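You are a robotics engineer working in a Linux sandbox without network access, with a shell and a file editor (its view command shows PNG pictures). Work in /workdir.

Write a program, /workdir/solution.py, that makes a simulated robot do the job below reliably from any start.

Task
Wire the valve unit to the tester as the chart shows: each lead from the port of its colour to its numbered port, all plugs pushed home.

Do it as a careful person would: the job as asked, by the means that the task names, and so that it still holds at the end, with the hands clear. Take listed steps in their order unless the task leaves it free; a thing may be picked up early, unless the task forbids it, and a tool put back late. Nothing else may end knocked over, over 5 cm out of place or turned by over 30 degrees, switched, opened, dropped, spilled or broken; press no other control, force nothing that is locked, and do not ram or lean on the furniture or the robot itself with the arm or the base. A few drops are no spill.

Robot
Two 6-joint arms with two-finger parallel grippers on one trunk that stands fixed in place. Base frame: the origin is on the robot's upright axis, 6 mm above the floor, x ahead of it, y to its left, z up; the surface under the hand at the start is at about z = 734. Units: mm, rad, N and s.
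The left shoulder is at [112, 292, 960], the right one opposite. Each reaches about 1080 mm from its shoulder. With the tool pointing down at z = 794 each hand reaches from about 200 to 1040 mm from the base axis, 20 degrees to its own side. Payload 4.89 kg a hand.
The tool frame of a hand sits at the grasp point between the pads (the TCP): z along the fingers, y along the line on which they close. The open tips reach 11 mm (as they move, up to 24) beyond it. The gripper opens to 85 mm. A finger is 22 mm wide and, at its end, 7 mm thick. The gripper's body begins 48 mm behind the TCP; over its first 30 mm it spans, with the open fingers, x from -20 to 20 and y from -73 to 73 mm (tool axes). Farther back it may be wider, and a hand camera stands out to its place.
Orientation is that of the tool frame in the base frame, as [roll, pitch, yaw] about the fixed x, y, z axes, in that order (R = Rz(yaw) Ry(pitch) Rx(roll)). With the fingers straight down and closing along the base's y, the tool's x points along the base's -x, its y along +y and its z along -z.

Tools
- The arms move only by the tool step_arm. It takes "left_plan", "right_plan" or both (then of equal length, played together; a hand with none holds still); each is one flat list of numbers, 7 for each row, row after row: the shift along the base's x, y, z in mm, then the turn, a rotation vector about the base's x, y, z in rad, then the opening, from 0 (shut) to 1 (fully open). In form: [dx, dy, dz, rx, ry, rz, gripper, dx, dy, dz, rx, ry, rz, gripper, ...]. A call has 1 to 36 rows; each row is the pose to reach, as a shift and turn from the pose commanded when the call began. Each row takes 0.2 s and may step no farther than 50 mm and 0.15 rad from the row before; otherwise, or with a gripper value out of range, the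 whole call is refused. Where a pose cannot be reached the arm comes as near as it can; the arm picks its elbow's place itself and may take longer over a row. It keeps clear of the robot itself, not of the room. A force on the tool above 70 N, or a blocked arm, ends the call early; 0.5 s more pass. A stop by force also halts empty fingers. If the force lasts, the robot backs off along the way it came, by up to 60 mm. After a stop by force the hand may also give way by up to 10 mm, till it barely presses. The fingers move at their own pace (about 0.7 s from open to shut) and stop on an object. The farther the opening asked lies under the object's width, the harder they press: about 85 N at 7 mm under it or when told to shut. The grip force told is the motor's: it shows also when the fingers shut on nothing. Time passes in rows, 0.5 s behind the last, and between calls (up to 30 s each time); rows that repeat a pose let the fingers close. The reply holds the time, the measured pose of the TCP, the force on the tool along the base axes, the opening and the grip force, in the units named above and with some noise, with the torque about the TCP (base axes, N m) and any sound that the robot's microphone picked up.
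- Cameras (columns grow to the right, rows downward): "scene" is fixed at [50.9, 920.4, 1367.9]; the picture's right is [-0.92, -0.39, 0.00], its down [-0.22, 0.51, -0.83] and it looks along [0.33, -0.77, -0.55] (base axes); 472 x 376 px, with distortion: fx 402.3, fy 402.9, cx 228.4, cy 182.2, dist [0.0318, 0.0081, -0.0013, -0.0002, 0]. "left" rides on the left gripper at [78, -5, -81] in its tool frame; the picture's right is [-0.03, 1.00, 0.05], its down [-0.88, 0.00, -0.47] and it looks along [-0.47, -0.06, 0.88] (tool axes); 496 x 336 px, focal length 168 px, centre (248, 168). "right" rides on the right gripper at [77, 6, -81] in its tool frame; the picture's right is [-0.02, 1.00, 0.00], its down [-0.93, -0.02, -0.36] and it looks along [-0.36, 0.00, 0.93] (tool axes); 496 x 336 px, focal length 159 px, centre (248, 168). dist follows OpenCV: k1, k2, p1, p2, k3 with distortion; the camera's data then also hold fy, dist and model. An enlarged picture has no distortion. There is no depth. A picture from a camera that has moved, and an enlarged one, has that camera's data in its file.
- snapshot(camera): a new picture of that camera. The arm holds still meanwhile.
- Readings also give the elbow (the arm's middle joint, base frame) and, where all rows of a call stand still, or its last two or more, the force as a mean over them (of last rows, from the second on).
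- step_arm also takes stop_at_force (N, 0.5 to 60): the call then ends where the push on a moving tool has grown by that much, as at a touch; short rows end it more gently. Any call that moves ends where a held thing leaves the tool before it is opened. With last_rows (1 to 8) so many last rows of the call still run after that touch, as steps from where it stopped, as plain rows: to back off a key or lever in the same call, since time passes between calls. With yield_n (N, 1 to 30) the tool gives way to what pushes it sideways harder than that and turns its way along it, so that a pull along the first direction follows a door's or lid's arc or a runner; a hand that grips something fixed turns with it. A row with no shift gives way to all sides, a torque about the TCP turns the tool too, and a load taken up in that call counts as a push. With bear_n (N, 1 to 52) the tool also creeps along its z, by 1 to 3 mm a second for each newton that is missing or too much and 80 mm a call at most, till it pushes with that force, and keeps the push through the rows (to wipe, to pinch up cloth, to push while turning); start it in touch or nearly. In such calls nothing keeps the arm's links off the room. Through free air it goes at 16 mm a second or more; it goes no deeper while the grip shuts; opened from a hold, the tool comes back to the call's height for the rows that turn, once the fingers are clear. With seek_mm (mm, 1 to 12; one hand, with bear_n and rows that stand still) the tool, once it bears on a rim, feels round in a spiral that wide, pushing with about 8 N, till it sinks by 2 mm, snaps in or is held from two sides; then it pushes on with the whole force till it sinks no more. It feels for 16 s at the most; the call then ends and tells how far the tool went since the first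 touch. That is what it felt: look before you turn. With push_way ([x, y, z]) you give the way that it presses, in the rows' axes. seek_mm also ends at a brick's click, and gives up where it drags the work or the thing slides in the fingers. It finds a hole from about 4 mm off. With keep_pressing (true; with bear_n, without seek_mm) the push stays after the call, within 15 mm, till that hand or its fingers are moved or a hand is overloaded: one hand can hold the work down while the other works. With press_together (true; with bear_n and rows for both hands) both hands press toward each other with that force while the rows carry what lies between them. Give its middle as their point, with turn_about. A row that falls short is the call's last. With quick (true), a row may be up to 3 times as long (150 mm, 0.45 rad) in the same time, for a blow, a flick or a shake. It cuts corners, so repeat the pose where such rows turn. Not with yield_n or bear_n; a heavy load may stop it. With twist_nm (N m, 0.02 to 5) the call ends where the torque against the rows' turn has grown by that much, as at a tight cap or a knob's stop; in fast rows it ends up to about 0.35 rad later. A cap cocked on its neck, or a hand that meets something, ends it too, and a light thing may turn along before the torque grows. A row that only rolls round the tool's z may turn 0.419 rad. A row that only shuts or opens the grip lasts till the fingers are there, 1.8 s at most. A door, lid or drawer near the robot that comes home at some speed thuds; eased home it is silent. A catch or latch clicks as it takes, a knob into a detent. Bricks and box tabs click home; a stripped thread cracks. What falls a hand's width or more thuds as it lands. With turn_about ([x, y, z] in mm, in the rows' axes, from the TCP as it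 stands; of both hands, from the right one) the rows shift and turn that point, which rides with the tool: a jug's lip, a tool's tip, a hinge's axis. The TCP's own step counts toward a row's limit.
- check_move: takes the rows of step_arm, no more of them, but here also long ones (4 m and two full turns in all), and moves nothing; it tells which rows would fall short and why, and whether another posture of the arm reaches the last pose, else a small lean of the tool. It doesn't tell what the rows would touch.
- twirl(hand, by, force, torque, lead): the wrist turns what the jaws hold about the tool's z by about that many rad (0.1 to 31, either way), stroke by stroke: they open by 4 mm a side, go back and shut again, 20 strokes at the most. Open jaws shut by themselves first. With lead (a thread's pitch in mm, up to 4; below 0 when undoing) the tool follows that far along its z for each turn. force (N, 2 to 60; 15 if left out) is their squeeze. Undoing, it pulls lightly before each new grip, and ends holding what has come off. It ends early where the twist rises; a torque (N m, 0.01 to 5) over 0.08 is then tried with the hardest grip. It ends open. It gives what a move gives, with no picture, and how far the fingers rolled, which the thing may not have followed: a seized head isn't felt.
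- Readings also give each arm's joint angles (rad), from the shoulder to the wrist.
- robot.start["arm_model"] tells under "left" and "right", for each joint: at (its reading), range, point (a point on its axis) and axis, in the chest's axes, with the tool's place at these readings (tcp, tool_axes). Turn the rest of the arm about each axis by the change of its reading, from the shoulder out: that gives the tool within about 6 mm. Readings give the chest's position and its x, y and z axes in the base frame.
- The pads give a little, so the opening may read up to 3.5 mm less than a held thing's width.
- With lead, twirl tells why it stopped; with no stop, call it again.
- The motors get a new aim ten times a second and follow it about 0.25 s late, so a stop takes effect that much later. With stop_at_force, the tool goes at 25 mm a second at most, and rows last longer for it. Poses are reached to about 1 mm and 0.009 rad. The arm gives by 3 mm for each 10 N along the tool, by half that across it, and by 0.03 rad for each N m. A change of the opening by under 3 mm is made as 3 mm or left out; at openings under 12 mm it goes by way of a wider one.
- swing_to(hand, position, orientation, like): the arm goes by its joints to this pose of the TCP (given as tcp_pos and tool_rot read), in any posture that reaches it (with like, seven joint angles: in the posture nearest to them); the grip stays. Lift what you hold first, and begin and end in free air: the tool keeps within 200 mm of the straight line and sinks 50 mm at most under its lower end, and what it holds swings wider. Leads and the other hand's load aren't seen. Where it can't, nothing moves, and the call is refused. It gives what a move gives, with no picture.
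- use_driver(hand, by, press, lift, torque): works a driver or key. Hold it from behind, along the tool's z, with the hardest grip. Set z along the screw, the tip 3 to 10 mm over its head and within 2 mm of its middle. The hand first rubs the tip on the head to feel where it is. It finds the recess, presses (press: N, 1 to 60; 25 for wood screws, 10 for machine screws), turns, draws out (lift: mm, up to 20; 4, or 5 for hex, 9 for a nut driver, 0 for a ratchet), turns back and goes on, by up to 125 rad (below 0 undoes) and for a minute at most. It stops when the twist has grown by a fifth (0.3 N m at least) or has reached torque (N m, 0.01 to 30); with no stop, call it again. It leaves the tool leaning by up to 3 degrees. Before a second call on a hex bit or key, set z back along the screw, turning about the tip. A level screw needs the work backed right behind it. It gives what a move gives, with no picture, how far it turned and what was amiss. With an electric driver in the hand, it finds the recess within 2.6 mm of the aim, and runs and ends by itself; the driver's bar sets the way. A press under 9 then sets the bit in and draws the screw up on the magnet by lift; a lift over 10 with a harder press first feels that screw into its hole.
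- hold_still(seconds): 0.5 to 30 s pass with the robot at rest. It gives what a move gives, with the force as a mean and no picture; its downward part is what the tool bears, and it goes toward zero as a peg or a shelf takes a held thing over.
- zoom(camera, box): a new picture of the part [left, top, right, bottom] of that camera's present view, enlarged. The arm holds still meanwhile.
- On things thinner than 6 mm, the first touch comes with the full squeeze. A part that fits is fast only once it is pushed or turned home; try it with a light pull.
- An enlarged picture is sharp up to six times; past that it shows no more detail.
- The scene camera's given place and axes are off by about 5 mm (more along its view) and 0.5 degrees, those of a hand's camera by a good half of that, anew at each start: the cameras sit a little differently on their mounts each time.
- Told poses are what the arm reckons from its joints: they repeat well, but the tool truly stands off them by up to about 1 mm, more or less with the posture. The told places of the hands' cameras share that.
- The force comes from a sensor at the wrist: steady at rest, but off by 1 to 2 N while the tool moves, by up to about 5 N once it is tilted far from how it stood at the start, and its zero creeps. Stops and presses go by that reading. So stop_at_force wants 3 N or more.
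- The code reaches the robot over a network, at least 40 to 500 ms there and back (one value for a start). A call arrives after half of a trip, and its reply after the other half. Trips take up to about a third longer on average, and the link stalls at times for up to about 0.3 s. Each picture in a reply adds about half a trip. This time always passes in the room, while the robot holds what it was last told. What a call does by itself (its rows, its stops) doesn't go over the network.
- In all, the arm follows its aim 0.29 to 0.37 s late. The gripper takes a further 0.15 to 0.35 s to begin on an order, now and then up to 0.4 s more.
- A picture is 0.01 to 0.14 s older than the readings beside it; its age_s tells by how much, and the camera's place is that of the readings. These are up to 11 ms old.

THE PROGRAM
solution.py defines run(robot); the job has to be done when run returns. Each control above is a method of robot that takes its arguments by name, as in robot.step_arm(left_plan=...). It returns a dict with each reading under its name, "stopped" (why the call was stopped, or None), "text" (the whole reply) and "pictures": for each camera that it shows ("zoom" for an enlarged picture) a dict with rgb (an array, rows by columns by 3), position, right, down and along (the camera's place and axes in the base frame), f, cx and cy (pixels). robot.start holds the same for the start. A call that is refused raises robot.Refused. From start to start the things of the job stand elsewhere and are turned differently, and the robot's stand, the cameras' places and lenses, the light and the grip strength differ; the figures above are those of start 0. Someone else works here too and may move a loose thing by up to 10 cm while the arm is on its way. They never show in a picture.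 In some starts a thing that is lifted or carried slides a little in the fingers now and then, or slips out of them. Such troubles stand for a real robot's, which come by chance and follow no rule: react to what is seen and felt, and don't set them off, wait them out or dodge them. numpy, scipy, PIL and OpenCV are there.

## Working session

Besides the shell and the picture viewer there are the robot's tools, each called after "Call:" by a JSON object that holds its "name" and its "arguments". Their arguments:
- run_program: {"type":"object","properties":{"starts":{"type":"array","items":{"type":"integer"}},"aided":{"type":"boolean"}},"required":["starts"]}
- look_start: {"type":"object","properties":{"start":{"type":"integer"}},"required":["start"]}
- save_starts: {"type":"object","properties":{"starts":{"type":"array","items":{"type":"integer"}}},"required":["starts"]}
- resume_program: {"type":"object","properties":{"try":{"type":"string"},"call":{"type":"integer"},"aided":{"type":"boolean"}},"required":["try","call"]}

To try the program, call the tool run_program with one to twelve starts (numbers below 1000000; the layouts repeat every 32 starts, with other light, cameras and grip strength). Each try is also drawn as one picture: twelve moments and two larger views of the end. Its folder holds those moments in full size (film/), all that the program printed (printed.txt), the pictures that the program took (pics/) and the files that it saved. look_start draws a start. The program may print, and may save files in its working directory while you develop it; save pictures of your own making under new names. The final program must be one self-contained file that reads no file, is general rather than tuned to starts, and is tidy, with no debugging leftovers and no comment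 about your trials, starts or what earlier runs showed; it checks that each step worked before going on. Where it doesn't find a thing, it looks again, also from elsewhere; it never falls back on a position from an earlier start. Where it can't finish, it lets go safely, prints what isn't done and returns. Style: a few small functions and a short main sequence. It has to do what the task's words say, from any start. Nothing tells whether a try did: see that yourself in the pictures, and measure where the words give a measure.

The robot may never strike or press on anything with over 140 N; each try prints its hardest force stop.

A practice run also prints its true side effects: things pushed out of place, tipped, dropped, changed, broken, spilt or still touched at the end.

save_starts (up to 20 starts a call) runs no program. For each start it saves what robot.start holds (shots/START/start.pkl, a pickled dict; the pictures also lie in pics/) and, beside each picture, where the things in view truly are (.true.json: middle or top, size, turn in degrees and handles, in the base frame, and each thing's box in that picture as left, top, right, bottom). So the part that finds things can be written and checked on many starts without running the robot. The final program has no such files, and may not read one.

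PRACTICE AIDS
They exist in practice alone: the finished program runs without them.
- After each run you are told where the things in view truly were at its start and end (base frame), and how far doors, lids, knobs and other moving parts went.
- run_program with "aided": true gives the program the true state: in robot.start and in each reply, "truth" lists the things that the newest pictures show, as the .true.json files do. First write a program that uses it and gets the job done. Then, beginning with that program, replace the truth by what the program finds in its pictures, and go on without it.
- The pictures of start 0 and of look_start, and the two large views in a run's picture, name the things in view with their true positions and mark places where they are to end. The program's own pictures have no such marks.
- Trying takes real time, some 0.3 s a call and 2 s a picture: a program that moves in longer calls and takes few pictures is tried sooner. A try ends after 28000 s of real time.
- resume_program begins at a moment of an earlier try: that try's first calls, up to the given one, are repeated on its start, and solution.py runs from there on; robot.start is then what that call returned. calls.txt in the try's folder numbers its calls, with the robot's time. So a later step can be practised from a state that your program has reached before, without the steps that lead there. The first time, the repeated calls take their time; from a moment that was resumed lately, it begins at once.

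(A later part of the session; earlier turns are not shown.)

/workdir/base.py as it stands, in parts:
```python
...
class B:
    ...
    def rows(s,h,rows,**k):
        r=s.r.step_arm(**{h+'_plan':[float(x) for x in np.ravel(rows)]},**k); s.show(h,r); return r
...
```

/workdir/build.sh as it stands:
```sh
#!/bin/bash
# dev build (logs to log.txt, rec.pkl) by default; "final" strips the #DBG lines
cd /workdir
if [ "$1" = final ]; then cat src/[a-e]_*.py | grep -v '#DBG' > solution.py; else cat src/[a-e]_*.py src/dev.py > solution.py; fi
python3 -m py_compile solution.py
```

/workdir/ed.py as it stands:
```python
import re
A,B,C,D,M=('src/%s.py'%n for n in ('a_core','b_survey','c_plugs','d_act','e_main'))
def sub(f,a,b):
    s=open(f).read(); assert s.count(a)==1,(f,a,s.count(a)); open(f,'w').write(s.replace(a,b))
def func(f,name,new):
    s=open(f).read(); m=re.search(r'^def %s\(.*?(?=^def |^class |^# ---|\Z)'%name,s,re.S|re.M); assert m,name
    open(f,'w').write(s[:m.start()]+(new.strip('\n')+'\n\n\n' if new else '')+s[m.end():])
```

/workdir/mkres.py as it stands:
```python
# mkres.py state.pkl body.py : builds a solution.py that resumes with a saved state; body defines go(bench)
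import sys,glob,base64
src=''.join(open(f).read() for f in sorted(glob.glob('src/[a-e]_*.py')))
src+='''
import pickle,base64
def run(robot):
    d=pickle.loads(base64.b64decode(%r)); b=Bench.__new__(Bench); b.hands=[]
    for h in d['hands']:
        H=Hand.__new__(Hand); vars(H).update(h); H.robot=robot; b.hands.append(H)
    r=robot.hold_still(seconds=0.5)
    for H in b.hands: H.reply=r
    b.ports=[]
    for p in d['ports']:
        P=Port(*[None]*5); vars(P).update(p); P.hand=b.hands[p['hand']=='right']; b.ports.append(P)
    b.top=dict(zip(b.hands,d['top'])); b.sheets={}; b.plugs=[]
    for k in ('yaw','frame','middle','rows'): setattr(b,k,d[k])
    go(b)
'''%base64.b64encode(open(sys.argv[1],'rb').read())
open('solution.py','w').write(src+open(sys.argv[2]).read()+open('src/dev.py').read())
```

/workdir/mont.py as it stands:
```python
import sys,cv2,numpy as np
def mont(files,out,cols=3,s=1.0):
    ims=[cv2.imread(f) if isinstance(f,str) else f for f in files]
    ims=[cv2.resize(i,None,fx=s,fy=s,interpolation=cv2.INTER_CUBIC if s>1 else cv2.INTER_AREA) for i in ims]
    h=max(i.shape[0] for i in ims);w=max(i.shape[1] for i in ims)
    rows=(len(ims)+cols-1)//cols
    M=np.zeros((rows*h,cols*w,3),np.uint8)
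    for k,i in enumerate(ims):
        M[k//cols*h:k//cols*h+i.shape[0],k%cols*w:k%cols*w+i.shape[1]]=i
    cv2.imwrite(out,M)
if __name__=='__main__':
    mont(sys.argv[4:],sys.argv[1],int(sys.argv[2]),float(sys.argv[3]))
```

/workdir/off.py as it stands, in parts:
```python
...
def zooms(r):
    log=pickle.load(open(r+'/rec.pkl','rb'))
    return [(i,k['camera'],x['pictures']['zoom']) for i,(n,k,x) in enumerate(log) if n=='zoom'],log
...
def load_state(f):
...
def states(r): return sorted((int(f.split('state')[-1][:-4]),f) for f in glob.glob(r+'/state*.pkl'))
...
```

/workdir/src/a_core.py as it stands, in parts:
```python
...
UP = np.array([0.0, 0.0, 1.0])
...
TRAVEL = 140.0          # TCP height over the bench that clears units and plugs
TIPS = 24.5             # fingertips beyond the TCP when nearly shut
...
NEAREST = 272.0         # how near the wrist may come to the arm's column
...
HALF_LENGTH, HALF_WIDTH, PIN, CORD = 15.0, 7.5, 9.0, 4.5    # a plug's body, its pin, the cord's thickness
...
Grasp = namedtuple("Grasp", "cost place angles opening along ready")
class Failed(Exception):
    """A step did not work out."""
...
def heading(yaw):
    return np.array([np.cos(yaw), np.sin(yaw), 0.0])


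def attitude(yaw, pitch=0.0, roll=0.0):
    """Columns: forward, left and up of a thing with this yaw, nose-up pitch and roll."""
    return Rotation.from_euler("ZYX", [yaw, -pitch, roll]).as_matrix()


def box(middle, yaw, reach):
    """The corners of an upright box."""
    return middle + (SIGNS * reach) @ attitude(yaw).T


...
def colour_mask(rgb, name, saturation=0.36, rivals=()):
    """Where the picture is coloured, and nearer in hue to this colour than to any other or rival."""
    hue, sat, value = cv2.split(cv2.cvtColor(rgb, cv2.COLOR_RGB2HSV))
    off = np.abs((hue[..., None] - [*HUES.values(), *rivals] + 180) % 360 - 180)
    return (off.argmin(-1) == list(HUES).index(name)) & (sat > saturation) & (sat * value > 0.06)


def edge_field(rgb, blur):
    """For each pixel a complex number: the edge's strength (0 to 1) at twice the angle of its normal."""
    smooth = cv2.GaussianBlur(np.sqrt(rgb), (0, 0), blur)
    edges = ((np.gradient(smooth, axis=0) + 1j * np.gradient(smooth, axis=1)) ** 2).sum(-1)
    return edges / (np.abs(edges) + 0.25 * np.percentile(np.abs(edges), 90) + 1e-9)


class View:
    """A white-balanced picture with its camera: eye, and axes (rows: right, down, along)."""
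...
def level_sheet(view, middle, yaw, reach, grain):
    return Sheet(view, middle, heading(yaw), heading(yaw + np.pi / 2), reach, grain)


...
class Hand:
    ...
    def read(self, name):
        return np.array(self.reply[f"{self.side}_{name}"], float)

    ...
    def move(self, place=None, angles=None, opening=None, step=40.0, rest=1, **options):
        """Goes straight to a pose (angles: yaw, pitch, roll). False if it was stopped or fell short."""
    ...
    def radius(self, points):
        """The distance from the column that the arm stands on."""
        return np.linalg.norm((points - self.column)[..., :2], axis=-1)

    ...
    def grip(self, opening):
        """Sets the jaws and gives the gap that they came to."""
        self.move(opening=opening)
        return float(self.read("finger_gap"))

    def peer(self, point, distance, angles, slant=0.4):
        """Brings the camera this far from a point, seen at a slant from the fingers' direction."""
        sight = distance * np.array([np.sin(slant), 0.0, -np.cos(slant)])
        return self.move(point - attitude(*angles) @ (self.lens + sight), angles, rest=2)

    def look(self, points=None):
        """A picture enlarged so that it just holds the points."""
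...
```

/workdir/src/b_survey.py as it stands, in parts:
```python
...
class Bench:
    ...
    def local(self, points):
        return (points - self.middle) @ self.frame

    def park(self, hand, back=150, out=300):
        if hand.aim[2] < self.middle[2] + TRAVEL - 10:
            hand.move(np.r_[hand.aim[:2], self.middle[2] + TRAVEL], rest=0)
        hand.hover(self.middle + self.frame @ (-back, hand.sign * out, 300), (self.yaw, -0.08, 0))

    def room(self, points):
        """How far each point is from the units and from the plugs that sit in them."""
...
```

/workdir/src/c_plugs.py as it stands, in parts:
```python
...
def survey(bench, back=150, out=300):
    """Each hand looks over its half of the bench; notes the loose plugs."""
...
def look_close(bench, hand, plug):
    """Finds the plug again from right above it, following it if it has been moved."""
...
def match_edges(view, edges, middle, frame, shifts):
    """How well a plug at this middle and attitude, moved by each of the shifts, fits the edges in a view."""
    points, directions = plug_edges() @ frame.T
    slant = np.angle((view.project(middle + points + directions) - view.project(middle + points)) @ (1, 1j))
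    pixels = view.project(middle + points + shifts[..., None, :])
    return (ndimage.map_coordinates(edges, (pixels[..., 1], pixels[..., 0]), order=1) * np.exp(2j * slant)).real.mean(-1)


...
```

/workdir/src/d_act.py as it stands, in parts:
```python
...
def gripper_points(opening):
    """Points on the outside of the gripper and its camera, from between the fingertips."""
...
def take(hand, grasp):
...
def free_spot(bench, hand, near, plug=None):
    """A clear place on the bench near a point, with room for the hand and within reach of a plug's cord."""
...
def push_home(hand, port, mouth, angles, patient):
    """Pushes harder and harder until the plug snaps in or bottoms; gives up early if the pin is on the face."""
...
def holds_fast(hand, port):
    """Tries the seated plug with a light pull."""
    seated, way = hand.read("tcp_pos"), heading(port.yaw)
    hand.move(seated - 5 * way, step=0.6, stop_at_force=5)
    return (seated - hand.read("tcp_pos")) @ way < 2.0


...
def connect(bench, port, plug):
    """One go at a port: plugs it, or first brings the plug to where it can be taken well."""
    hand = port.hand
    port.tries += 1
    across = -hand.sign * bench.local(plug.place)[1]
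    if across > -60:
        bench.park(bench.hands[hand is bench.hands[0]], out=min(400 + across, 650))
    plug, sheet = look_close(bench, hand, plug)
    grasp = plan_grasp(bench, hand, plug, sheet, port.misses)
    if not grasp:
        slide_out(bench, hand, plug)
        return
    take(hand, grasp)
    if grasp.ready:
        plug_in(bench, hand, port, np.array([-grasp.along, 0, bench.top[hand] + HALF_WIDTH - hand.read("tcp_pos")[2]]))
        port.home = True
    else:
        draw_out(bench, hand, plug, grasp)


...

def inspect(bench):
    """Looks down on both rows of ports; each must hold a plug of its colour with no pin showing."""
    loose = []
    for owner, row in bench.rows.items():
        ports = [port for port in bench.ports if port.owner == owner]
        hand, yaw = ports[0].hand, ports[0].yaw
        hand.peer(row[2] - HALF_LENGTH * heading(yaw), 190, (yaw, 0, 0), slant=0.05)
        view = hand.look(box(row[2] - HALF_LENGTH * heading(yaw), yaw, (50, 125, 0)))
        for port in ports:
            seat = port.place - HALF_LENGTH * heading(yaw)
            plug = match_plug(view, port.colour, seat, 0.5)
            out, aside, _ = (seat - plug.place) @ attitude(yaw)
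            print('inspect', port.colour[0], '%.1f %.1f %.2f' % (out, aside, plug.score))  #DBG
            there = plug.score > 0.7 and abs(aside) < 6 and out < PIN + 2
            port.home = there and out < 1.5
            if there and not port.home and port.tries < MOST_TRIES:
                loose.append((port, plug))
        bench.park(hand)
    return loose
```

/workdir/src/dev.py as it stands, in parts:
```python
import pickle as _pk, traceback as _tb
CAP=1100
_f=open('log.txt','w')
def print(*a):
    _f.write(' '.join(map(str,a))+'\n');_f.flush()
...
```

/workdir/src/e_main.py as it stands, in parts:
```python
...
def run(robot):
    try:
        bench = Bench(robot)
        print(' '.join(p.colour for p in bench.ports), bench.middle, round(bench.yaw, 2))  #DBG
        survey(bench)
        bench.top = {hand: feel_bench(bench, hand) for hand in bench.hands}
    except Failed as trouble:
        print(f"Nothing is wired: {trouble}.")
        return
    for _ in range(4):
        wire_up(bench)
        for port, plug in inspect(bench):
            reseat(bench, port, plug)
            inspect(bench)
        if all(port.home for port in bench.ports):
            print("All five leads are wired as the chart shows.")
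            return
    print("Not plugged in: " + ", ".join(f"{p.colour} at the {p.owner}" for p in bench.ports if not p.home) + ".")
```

```bash
cd /workdir && grep -v zoom runs/011_start2/log.txt | grep -E -B2 -A1 '^slide' | cut -c1-150; grep -v '^  #' runs/011_start2/log.txt; python3 - <<'E'
from off import *
Z,log=zooms('runs/011_start2')
cv2.imwrite('v/a.png',np.hstack([Z[k][2]['rgb'][...,::-1] for k in (5,6,9)]))
E
```

```text
  #22 F4 193.7 l [566.1, 226.2, 781.3] [-3.14, 0.099, 3.103] [-1.9, 1.5, 4.5] 0.0 56.8 stopped in row 18 (left hand): the force on the tool changed by
  #23 F 194.9 l [566.2, 226.2, 781.2] [-3.14, 0.101, 3.103] [-1.0, 1.7, 4.5] 0.0 69.1  
slide [ 0.7   0.06 -0.17] [-1.   1.7  4.5]
  #24 F20 199.5 l [500.7, 228.7, 779.3] [-3.14, 0.101, 3.103] [0.1, 0.7, 0.4] 0.0 56.5  
--
  #41 F4 230.9 l [498.0, 350.9, 782.1] [-3.138, 0.101, 3.1] [-0.7, 0.3, 0.4] 0.0 56.4 stopped in row 14 (left hand): the force on the tool changed by 
  #42 F 232.2 l [498.1, 350.9, 782.0] [-3.14, 0.1, 3.1] [-1.6, 0.3, 5.6] 0.0 68.2  
slide [-0.23  0.    0.63] [-1.6  0.3  5.6]
  #43 F20 236.8 l [433.4, 353.5, 780.3] [-3.138, 0.101, 3.1] [0.3, 1.0, -0.2] 0.0 56.6  
yellow [-24.23 227.18   7.5 ] 1.3316266048761538
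grasp 1.09 cost 74 z 2.4 [1.12 0.6  0.  ] 12.5 -92 False
yellow [ -8.15 227.49   7.5 ] 1.5410661151154734
slide [ 0.7   0.06 -0.17] [-1.   1.7  4.5]
yellow [ -8.6  229.18   7.5 ] 1.4712529450357001
red [-91.26 349.46   7.5 ] 1.6108792851952467
slide [-0.23  0.    0.63] [-1.6  0.3  5.6]
red [-97.03 352.65   7.5 ] 1.6457858702351331
```

View /workdir/v/a.png

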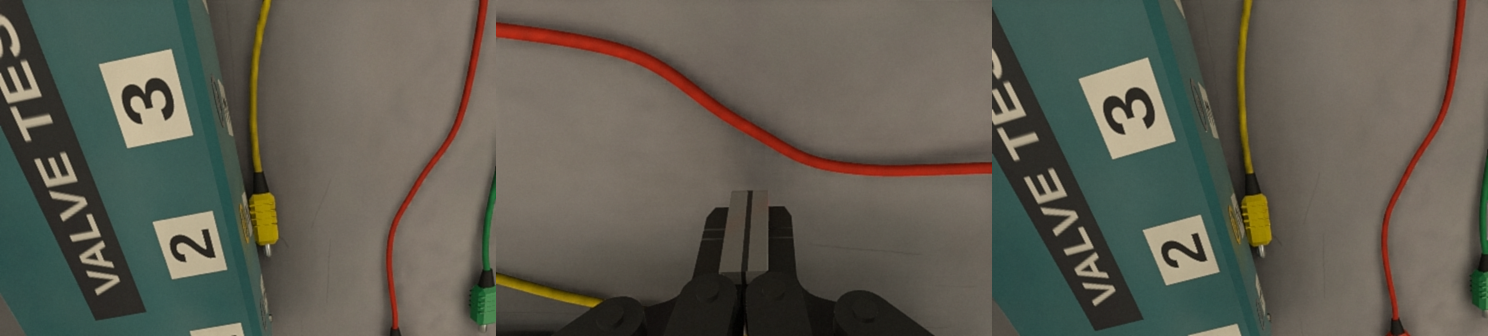

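```bash
cd /workdir && cat > body.py <<'E'
def sl(bench, hand, plug, pitch, force, ahead):
    way, angles = heading(bench.yaw), (bench.yaw, pitch, 0)
    frame, tips = attitude(*angles), plug.place + HALF_WIDTH * UP + ahead * way
    spots = [tips - back * way for back in range(40) if bench.room(tips - back * way + gripper_points(0) @ frame.T).min() > 1.5]
    place = spots[0] + TIPS * frame[:, 2]
    hand.move(place + (TRAVEL - TIPS) * UP, angles, 6, rest=0)
    hand.move(place + 12 * UP, angles, step=25, rest=0)
    hand.move(place - 5 * UP, angles, step=1, stop_at_force=4)
    print('slide', pitch, force, bench.local(spots[0]), hand.read('tcp_pos') - place, hand.read('ft_force'))
    hand.move(rest=4, bear_n=force, keep_pressing=True)
    for k in (8,12,30):
        hand.move(hand.read('tcp_pos')*(0,0,0)+hand.aim - k * way, step=2, bear_n=force, keep_pressing=True); print('   ',hand.read('tcp_pos') - place, hand.read('ft_force'))
def go(b):
    h=b.hands[0]
    def find(c):
        survey(b); p=max([p for p in b.plugs if p.colour==c],key=lambda p:p.place[1]); p,sh=look_close(b,h,p); print(c,b.local(p.place),p.yaw-b.yaw); return p
    for k in range(3): sl(b,h,find('yellow'),0.0,6,0)
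    find('yellow')
    sl(b,h,find('red'),0.0,6,0); sl(b,h,find('red'),-0.08,6,4); sl(b,h,find('red'),0.1,6,11); find('red')
E
grep -n -m3 -B1 '^yellow' runs/011_start2/log.txt | cut -c1-60; python3 mkres.py runs/010_start2/state87.pkl body.py; sed -n 104,108p runs/011_start2/calls.txt
```

```text
7-  #7 zoom {'camera': 'left', 'box': [106, 0, 362, 174]}
8:yellow [-24.23 227.18   7.5 ] 1.3316266048761538
--
21-  #19 zoom {'camera': 'left', 'box': [104, 0, 360, 174]}
22:yellow [ -8.15 227.49   7.5 ] 1.5410661151154734
--
36-  #32 zoom {'camera': 'left', 'box': [103, 0, 360, 174]}
37:yellow [ -8.6  229.18   7.5 ] 1.4712529450357001
104 179.1 s zoom
105 183.1 s step_arm
106 183.4 s zoom
107 187.5 s step_arm
108 189.4 s step_arm
```

Call:
{"name": "resume_program", "arguments": {"try": "011_start2", "call": 106}}

```text
start 2: the program ran to its end; ended at 389 s after 97 calls; force stops 0; side effects: none; picture: runs/012_start2/film.png
truly, at the start (base frame, mm): red test lead middle [441.0, 57.0, 746.0]; red test plug middle [495.0, 355.0, 750.0], turned -137.0 degrees; red test plug middle [339.0, -229.0, 750.0], turned 141.0 degrees; blue test lead middle [405.0, -143.0, 745.0]; blue test plug middle [397.0, 163.0, 750.0], turned -61.0 degrees; blue test plug middle [437.0, -438.0, 750.0], turned -57.0 degrees; yellow test lead middle [482.0, -72.0, 745.0]; yellow test plug middle [559.0, 229.0, 750.0], turned 154.0 degrees; yellow test plug middle [495.0, -380.0, 750.0], turned -12.0 degrees; green test lead middle [433.0, 8.0, 745.0]; green test plug middle [431.0, 323.0, 750.0], turned -132.0 degrees; green test plug middle [438.0, -306.0, 750.0], turned -47.0 degrees; purple test lead middle [333.0, -2.0, 745.0]; purple test plug middle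 [306.0, 294.0, 750.0], turned -134.0 degrees; purple test plug middle [258.0, -300.0, 750.0], turned -52.0 degrees; lead chart middle [834.0, -48.0, 907.0], turned -85.0 degrees
truly, at the end (base frame, mm): red test lead middle [408.0, 64.0, 746.0]; red test plug middle [353.0, 364.0, 750.0], turned -153.0 degrees; red test plug middle [339.0, -230.0, 750.0], turned 86.0 degrees; blue test lead middle [405.0, -143.0, 745.0]; blue test plug middle [397.0, 163.0, 750.0], turned -57.0 degrees; blue test plug middle [437.0, -438.0, 750.0], turned -56.0 degrees; yellow test lead middle [474.0, -39.0, 755.0]; yellow test plug middle [573.0, 230.0, 750.0], turned -20.0 degrees; yellow test plug middle [555.0, -172.0, 798.0], turned -178.0 degrees; green test lead middle [423.0, 7.0, 745.0]; green test plug middle [359.0, 313.0, 750.0], turned 114.0 degrees; green test plug middle [438.0, -306.0, 750.0], turned -5.0 degrees; purple test lead middle [333.0, -2.0, 745.0]; purple test plug middle [306.0, 294.0, 750.0], turned -134.0 degrees; purple test plug middle [258.0, -300.0, 750.0], turned -52.0 degrees
```

```bash
cd /workdir && grep -v '^  #' runs/012_start2/log.txt
```

```text
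yellow [ -8.25 227.64   7.5 ] 1.5410661151154734
slide 0.0 6 [-20.25 227.64  15.  ] [-0.36  0.52 -0.1 ] [0.3 0.8 0.7]
    [-7.86  0.72 -0.4 ] [-0.3  1.6  4.9]
    [-19.56   0.42  -8.8 ] [-0.5  0.2  0.2]
    [-48.26   1.72 -15.  ] [ 4.2 -0.4  6.6]
yellow [ -8.49 228.02   7.5 ] 1.4712529450357001
slide 0.0 6 [-20.49 228.02  15.  ] [ 0.66  0.23 -0.1 ] [0.  0.9 1.2]
    [-7.04  0.63 -0.3 ] [1.1 1.4 7.5]
    [-19.34   0.73  -7.4 ] [-0.3  0.9 -0.5]
    [-48.34   1.93 -15.  ] [3.7 0.4 6.1]
yellow [ -8.98 227.     7.5 ] 1.4712529450357001
slide 0.0 6 [-19.98 227.    15.  ] [-0.1   0.07 -0.1 ] [-0.3 -0.2  1.5]
    [-6.4   0.57  1.3 ] [1.8 1.  8.7]
    [-19.6    0.87  -5.5 ] [0.2 0.4 0.3]
    [-47.9    2.27 -15.  ] [3.7 1.6 6.5]
yellow [ -9.02 227.09   7.5 ] 1.4712529450357001
red [-91.29 348.69   7.5 ] 1.6108792851952467
slide 0.0 6 [-91.29 348.69  15.  ] [ 0.27  0.53 -0.1 ] [-0.9  1.2  0.5]
    [-6.33  1.03 -0.2 ] [3.5 0.4 4.6]
    [-17.93   1.43  -0.3 ] [ 3.1 -0.3  7.8]
    [-47.73   2.23   0.  ] [3.3 1.  4.9]
red [-137.64  352.66    7.5 ] 1.750505625354793
slide -0.08 6 [-133.64  352.66   15.  ] [ 0.17 -0.26  0.28] [-0.7  0.7  0. ]
    [-5.63 -0.06  0.28] [ 2.8 -0.9  6.8]
    [-18.33   0.44   0.18] [1.9 0.3 4.1]
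    [-48.53   1.94   0.28] [ 2.4 -0.3  4.3]
red [-184.84  353.5     7.5 ] 1.8552253804744525
slide 0.1 6 [-173.84  353.5    15.  ] [0.11 0.31 1.13] [-0.7  1.  -0.3]
    [-5.39  0.61  1.03] [4.5 0.9 6.9]
    [-17.49   1.31   0.93] [4.2 0.8 6.7]
    [-48.09   2.71   0.93] [4.2 0.4 6.9]
red [-232.68  352.76    7.5 ] 2.0297583056738855
```

```bash
cd /workdir && python3 - <<'E'
from ed import *
func(D,'slide_out','''
def slide_out(bench, hand, plug):
    """Sets the fingertips on a plug that cannot be gripped and slides it toward a clear place."""
    body, angles = gripper_points(6) @ bench.frame.T, (bench.yaw, 0, 0)
    spots = [plug.place + bench.frame @ (-back, 0, HALF_WIDTH) for back in range(15)]
    back = next((i for i, tips in enumerate(spots) if bench.room(tips + body).min() > 1.5), None)
    if back is None or hand.radius(plug.place) < NEAREST:
        raise Failed("there is no room to take hold of the lead")
    way = free_spot(bench, hand, plug.place, plug) - plug.place
    if back > 7:    # pressed at its edge only, it would tip unless it slides lengthwise
        way = -50 * heading(plug.yaw) - 13 * heading(bench.yaw)
    hand.move(spots[back] + TRAVEL * UP, angles, 6, rest=0)
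    hand.move(spots[back] + (TIPS + 12) * UP, step=25, rest=0)
    hand.move(spots[back] + (TIPS - 5) * UP, step=1, stop_at_force=4)
    print('slide', back, way @ bench.frame, hand.read('tcp_pos') - spots[back])  #DBG
    hand.move(rest=4, bear_n=6, keep_pressing=True)
    hand.move(hand.aim + way * min(1.0, 80 / np.linalg.norm(way)), step=2, bear_n=6, keep_pressing=True)
''')
E
cat > body.py <<'E'
def go(b):
    h=b.hands[0]
    def find(c):
        survey(b); p=max([p for p in b.plugs if p.colour==c],key=lambda p:p.place[1]); p,sh=look_close(b,h,p); print(c,b.local(p.place),p.yaw-b.yaw); return p
    for k in range(3): slide_out(b,h,find('yellow'))
    find('yellow')
E
python3 mkres.py runs/010_start2/state87.pkl body.py
```

```text
(no output)
```

Call:
{"name": "resume_program", "arguments": {"try": "011_start2", "call": 106}}

```text
start 2: the program ran to its end; ended at 281 s after 45 calls; force stops 0; side effects: none; picture: runs/013_start2/film.png
truly, at the start (base frame, mm): red test lead middle [441.0, 57.0, 746.0]; red test plug middle [495.0, 355.0, 750.0], turned -137.0 degrees; red test plug middle [339.0, -229.0, 750.0], turned 141.0 degrees; blue test lead middle [405.0, -143.0, 745.0]; blue test plug middle [397.0, 163.0, 750.0], turned -61.0 degrees; blue test plug middle [437.0, -438.0, 750.0], turned -57.0 degrees; yellow test lead middle [482.0, -72.0, 745.0]; yellow test plug middle [559.0, 229.0, 750.0], turned 154.0 degrees; yellow test plug middle [495.0, -380.0, 750.0], turned -12.0 degrees; green test lead middle [433.0, 8.0, 745.0]; green test plug middle [431.0, 323.0, 750.0], turned -132.0 degrees; green test plug middle [438.0, -306.0, 750.0], turned -47.0 degrees; purple test lead middle [333.0, -2.0, 745.0];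 purple test plug middle [306.0, 294.0, 750.0], turned -134.0 degrees; purple test plug middle [258.0, -300.0, 750.0], turned -52.0 degrees; lead chart middle [834.0, -48.0, 907.0], turned -85.0 degrees
truly, at the end (base frame, mm): red test lead middle [430.0, 56.0, 746.0]; red test plug middle [495.0, 355.0, 750.0], turned -120.0 degrees; red test plug middle [334.0, -237.0, 750.0], turned 172.0 degrees; blue test lead middle [405.0, -144.0, 745.0]; blue test plug middle [397.0, 163.0, 750.0], turned -62.0 degrees; blue test plug middle [437.0, -438.0, 750.0], turned -55.0 degrees; yellow test lead middle [431.0, -100.0, 756.0]; yellow test plug middle [497.0, 153.0, 750.0], turned 4.0 degrees; yellow test plug middle [555.0, -172.0, 798.0], turned -178.0 degrees; green test lead middle [433.0, 8.0, 745.0]; green test plug middle [431.0, 323.0, 750.0], turned -114.0 degrees; green test plug middle [438.0, -306.0, 750.0], turned -56.0 degrees; purple test lead middle [333.0, -2.0, 745.0]; purple test plug middle [306.0, 294.0, 750.0], turned -134.0 degrees; purple test plug middle [258.0, -300.0, 750.0], turned -52.0 degrees; lead chart middle [834.0, -48.0, 907.0], turned -85.0 degrees
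```

```bash
cd /workdir && grep -v '^  #' runs/013_start2/log.txt; cat > t_i.py <<'E'
from off import *
for s in range(8):
    r='runs/010_start%d'%s; Z,log=zooms(r); b=load_state(states(r)[-1][1]); out=[]
    for (i,c,p),owner in zip(Z[-2:],b.rows):
        h=b.hands[c=='right']; v=View(p,h.gains,h.shift,h.turn); E=edge_field(v.rgb,0.7)
        for port in [q for q in b.ports if q.owner==owner]:
            fr=attitude(port.yaw); seat=port.place-15*fr[:,0]
            sh=np.array(list(itertools.product(np.arange(-12,3,0.25),np.arange(-1.5,1.6,0.25),(0,))))
            S=match_edges(v,E,seat,fr,sh@fr.T); k=S.argmax()
            far=S[np.abs(sh[:,0]-sh[k,0])>1.5].max()
            own=colour_mask(level_sheet(v,seat+fr@sh[k]+5*UP,port.yaw,(10,3),1.0).rgb,port.colour).mean()
            out.append('%.2f,%.2f %.2f/%.2f %.1f'%(*sh[k,:2],S[k],far,own))
    print(s,' | '.join(out))
E
python3 t_i.py
```

```text
yellow [ -8.46 227.73   7.5 ] 1.5410661151154734
slide 12 [-14.49 -49.98   0.  ] [-0.15 -0.07 24.4 ]
yellow [-20.21 181.19   7.5 ] 1.5410661151154734
slide 0 [-64.79  -1.19   0.  ] [-0.03  0.14 24.4 ]
yellow [-82.28 181.39   7.5 ] 1.6108792851952467
slide 0 [ -2.72 -41.39   0.  ] [-0.32  0.05 24.4 ]
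yellow [-81.99 147.57   7.5 ] 1.57597270015536
0 0.75,0.25 0.54/0.22 1.0 | 0.25,-0.50 0.49/0.30 1.0 | 0.25,-0.50 0.49/0.30 1.0 | 0.00,0.00 0.48/0.31 1.0 | 0.25,0.25 0.43/0.25 1.0 | 1.00,-0.50 0.51/0.21 1.0 | 0.75,-0.25 0.55/0.33 1.0 | 0.75,0.25 0.58/0.28 1.0 | 0.50,0.25 0.50/0.30 1.0 | 0.25,0.00 0.48/0.18 1.0
1 0.50,0.25 0.57/0.20 1.0 | 0.25,-0.25 0.55/0.24 1.0 | -0.25,-0.50 0.55/0.26 1.0 | 0.00,0.00 0.58/0.29 1.0 | 0.25,0.00 0.51/0.20 1.0 | 0.25,0.00 0.53/0.24 1.0 | 0.00,-0.25 0.55/0.31 1.0 | -0.25,0.00 0.56/0.35 1.0 | -0.25,0.00 0.57/0.33 1.0 | -0.50,0.00 0.54/0.27 1.0
2 -1.00,0.50 0.05/0.03 0.0 | 0.25,-0.25 0.43/0.26 1.0 | 0.25,-0.25 0.47/0.26 1.0 | 0.00,-0.25 0.49/0.30 1.0 | 0.00,0.00 0.48/0.23 1.0 | 0.25,0.00 0.50/0.34 1.0 | 0.00,-0.50 0.53/0.37 1.0 | -0.25,-0.25 0.46/0.26 1.0 | 0.25,0.00 0.43/0.29 1.0 | 0.25,0.00 0.49/0.22 1.0
3 0.00,0.00 0.58/0.27 1.0 | 0.00,-0.25 0.53/0.32 1.0 | 0.00,0.00 0.59/0.35 1.0 | 0.00,0.50 0.61/0.33 1.0 | 0.50,0.25 0.47/0.21 1.0 | 0.25,-0.25 0.47/0.33 1.0 | 0.00,0.00 0.51/0.37 1.0 | 0.00,0.00 0.52/0.32 1.0 | -0.25,0.25 0.47/0.30 1.0 | -0.25,0.75 0.44/0.24 1.0
4 0.25,-0.25 0.47/0.24 1.0 | 0.25,0.00 0.39/0.28 1.0 | 0.50,0.00 0.45/0.21 1.0 | 0.25,0.25 0.43/0.28 1.0 | 0.50,0.25 0.37/0.19 1.0 | 0.25,-0.25 0.52/0.28 1.0 | 0.00,-0.25 0.55/0.37 1.0 | 0.25,-0.25 0.57/0.36 1.0 | 0.00,0.50 0.55/0.32 1.0 | 0.50,0.25 0.53/0.17 1.0
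5 0.00,0.25 0.52/0.27 1.0 | 0.25,0.25 0.46/0.29 1.0 | 0.25,0.00 0.59/0.32 1.0 | 0.25,0.50 0.53/0.28 1.0 | 0.75,0.25 0.42/0.17 1.0 | 0.50,0.25 0.53/0.28 1.0 | 0.25,0.25 0.50/0.35 1.0 | 0.50,0.25 0.52/0.30 1.0 | 0.25,0.50 0.52/0.31 1.0 | 0.75,0.25 0.53/0.25 1.0
6 0.50,-0.25 0.51/0.24 1.0 | 0.50,-0.25 0.48/0.27 1.0 | 0.50,0.00 0.51/0.26 1.0 | 0.25,0.25 0.49/0.22 1.0 | 0.50,0.50 0.41/0.17 1.0 | -0.25,0.00 0.51/0.23 1.0 | -0.25,0.00 0.58/0.31 1.0 | 0.00,0.00 0.62/0.34 1.0 | 0.00,0.25 0.65/0.35 1.0 | -0.25,0.25 0.53/0.26 1.0
7 0.00,-0.50 0.52/0.28 1.0 | 0.25,-0.25 0.48/0.31 1.0 | 0.25,0.00 0.48/0.27 1.0 | 0.25,0.25 0.53/0.27 1.0 | 0.50,0.25 0.42/0.16 1.0 | 0.75,-0.25 0.54/0.24 1.0 | 0.50,-0.25 0.55/0.32 1.0 | 0.25,-0.25 0.57/0.33 1.0 | 0.25,-0.25 0.51/0.31 1.0 | 0.50,-0.25 0.50/0.20 1.0
```

```bash
cd /workdir && python3 - <<'E'
from ed import *
s=open(C).read().rstrip('\n')+'''


def see_seated(view, port):
    """How far the plug in a port stands out from home, or None if no plug of its colour is in it."""
    frame = attitude(port.yaw)
    seat = port.place - HALF_LENGTH * frame[:, 0]
    shifts = np.array(list(itertools.product(np.arange(-PIN - 2, 2, 0.25), np.arange(-1.5, 1.6, 0.25), [0])))
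    scores = match_edges(view, edge_field(view.rgb, 0.7), seat, frame, shifts @ frame.T)
    coloured = colour_mask(level_sheet(view, seat + frame @ (-4, 0, 5), port.yaw, (7, 3), 1.0).rgb, port.colour).mean()
    print('inspect', port.colour[0], '%.1f %.1f %.2f' % (-shifts[scores.argmax(), 0], coloured, scores.max()))  #DBG
    return -shifts[scores.argmax(), 0] if coloured > 0.5 and (port.home or scores.max() > 0.3) else None


'''
open(C,'w').write(s)
func(D,'reseat','''
def reseat(bench, port, out):
    """Takes hold of a plug that stands this far out of its socket and pushes it home."""
    hand, way, angles = port.hand, heading(port.yaw), (port.yaw, 0, 0)
    mouth = port.place - (PIN + HALF_LENGTH + 3) * way + (TIPS - 6) * UP
    try:
        take(hand, Grasp(0, mouth + (PIN - out) * way, angles, 27, -3, True))
        port.home = push_home(hand, port, mouth, angles, True) and holds_fast(hand, port)
    except Failed as trouble:
        print(f"The {port.colour} plug in the {port.owner} is loose: {trouble}.")
    hand.grip(27)
    bench.park(hand)
''')
func(D,'inspect','''
def inspect(bench):
    """Looks down on both rows of ports: each must hold a plug of its colour. True if all were home."""
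    good = True
    for owner, row in bench.rows.items():
        ports = [port for port in bench.ports if port.owner == owner]
        hand, yaw = ports[0].hand, ports[0].yaw
        hand.peer(row[2] - HALF_LENGTH * heading(yaw), 190, (yaw, 0, 0), slant=0.05)
        view = hand.look(box(row[2] - HALF_LENGTH * heading(yaw), yaw, (50, 125, 0)))
        for port in ports:
            out = see_seated(view, port)
            port.home = out is not None and out < 1.5
            good &= port.home
            if out is not None and not port.home:
                reseat(bench, port, out)
        bench.park(hand)
    return good
''')
sub(M,'''        for port, plug in inspect(bench):
            reseat(bench, port, plug)
            inspect(bench)
        if all(port.home for port in bench.ports):
''','''        if inspect(bench):
''')
sub(D,"    if not grasp:\n","    if not grasp or (grasp.cost > 45 and port.misses % 2 == 0 and hand.radius(plug.place) > NEAREST):\n")
sub('src/dev.py','CAP=1100','CAP=1400')
E
./build.sh
```

```text
(no output)
```

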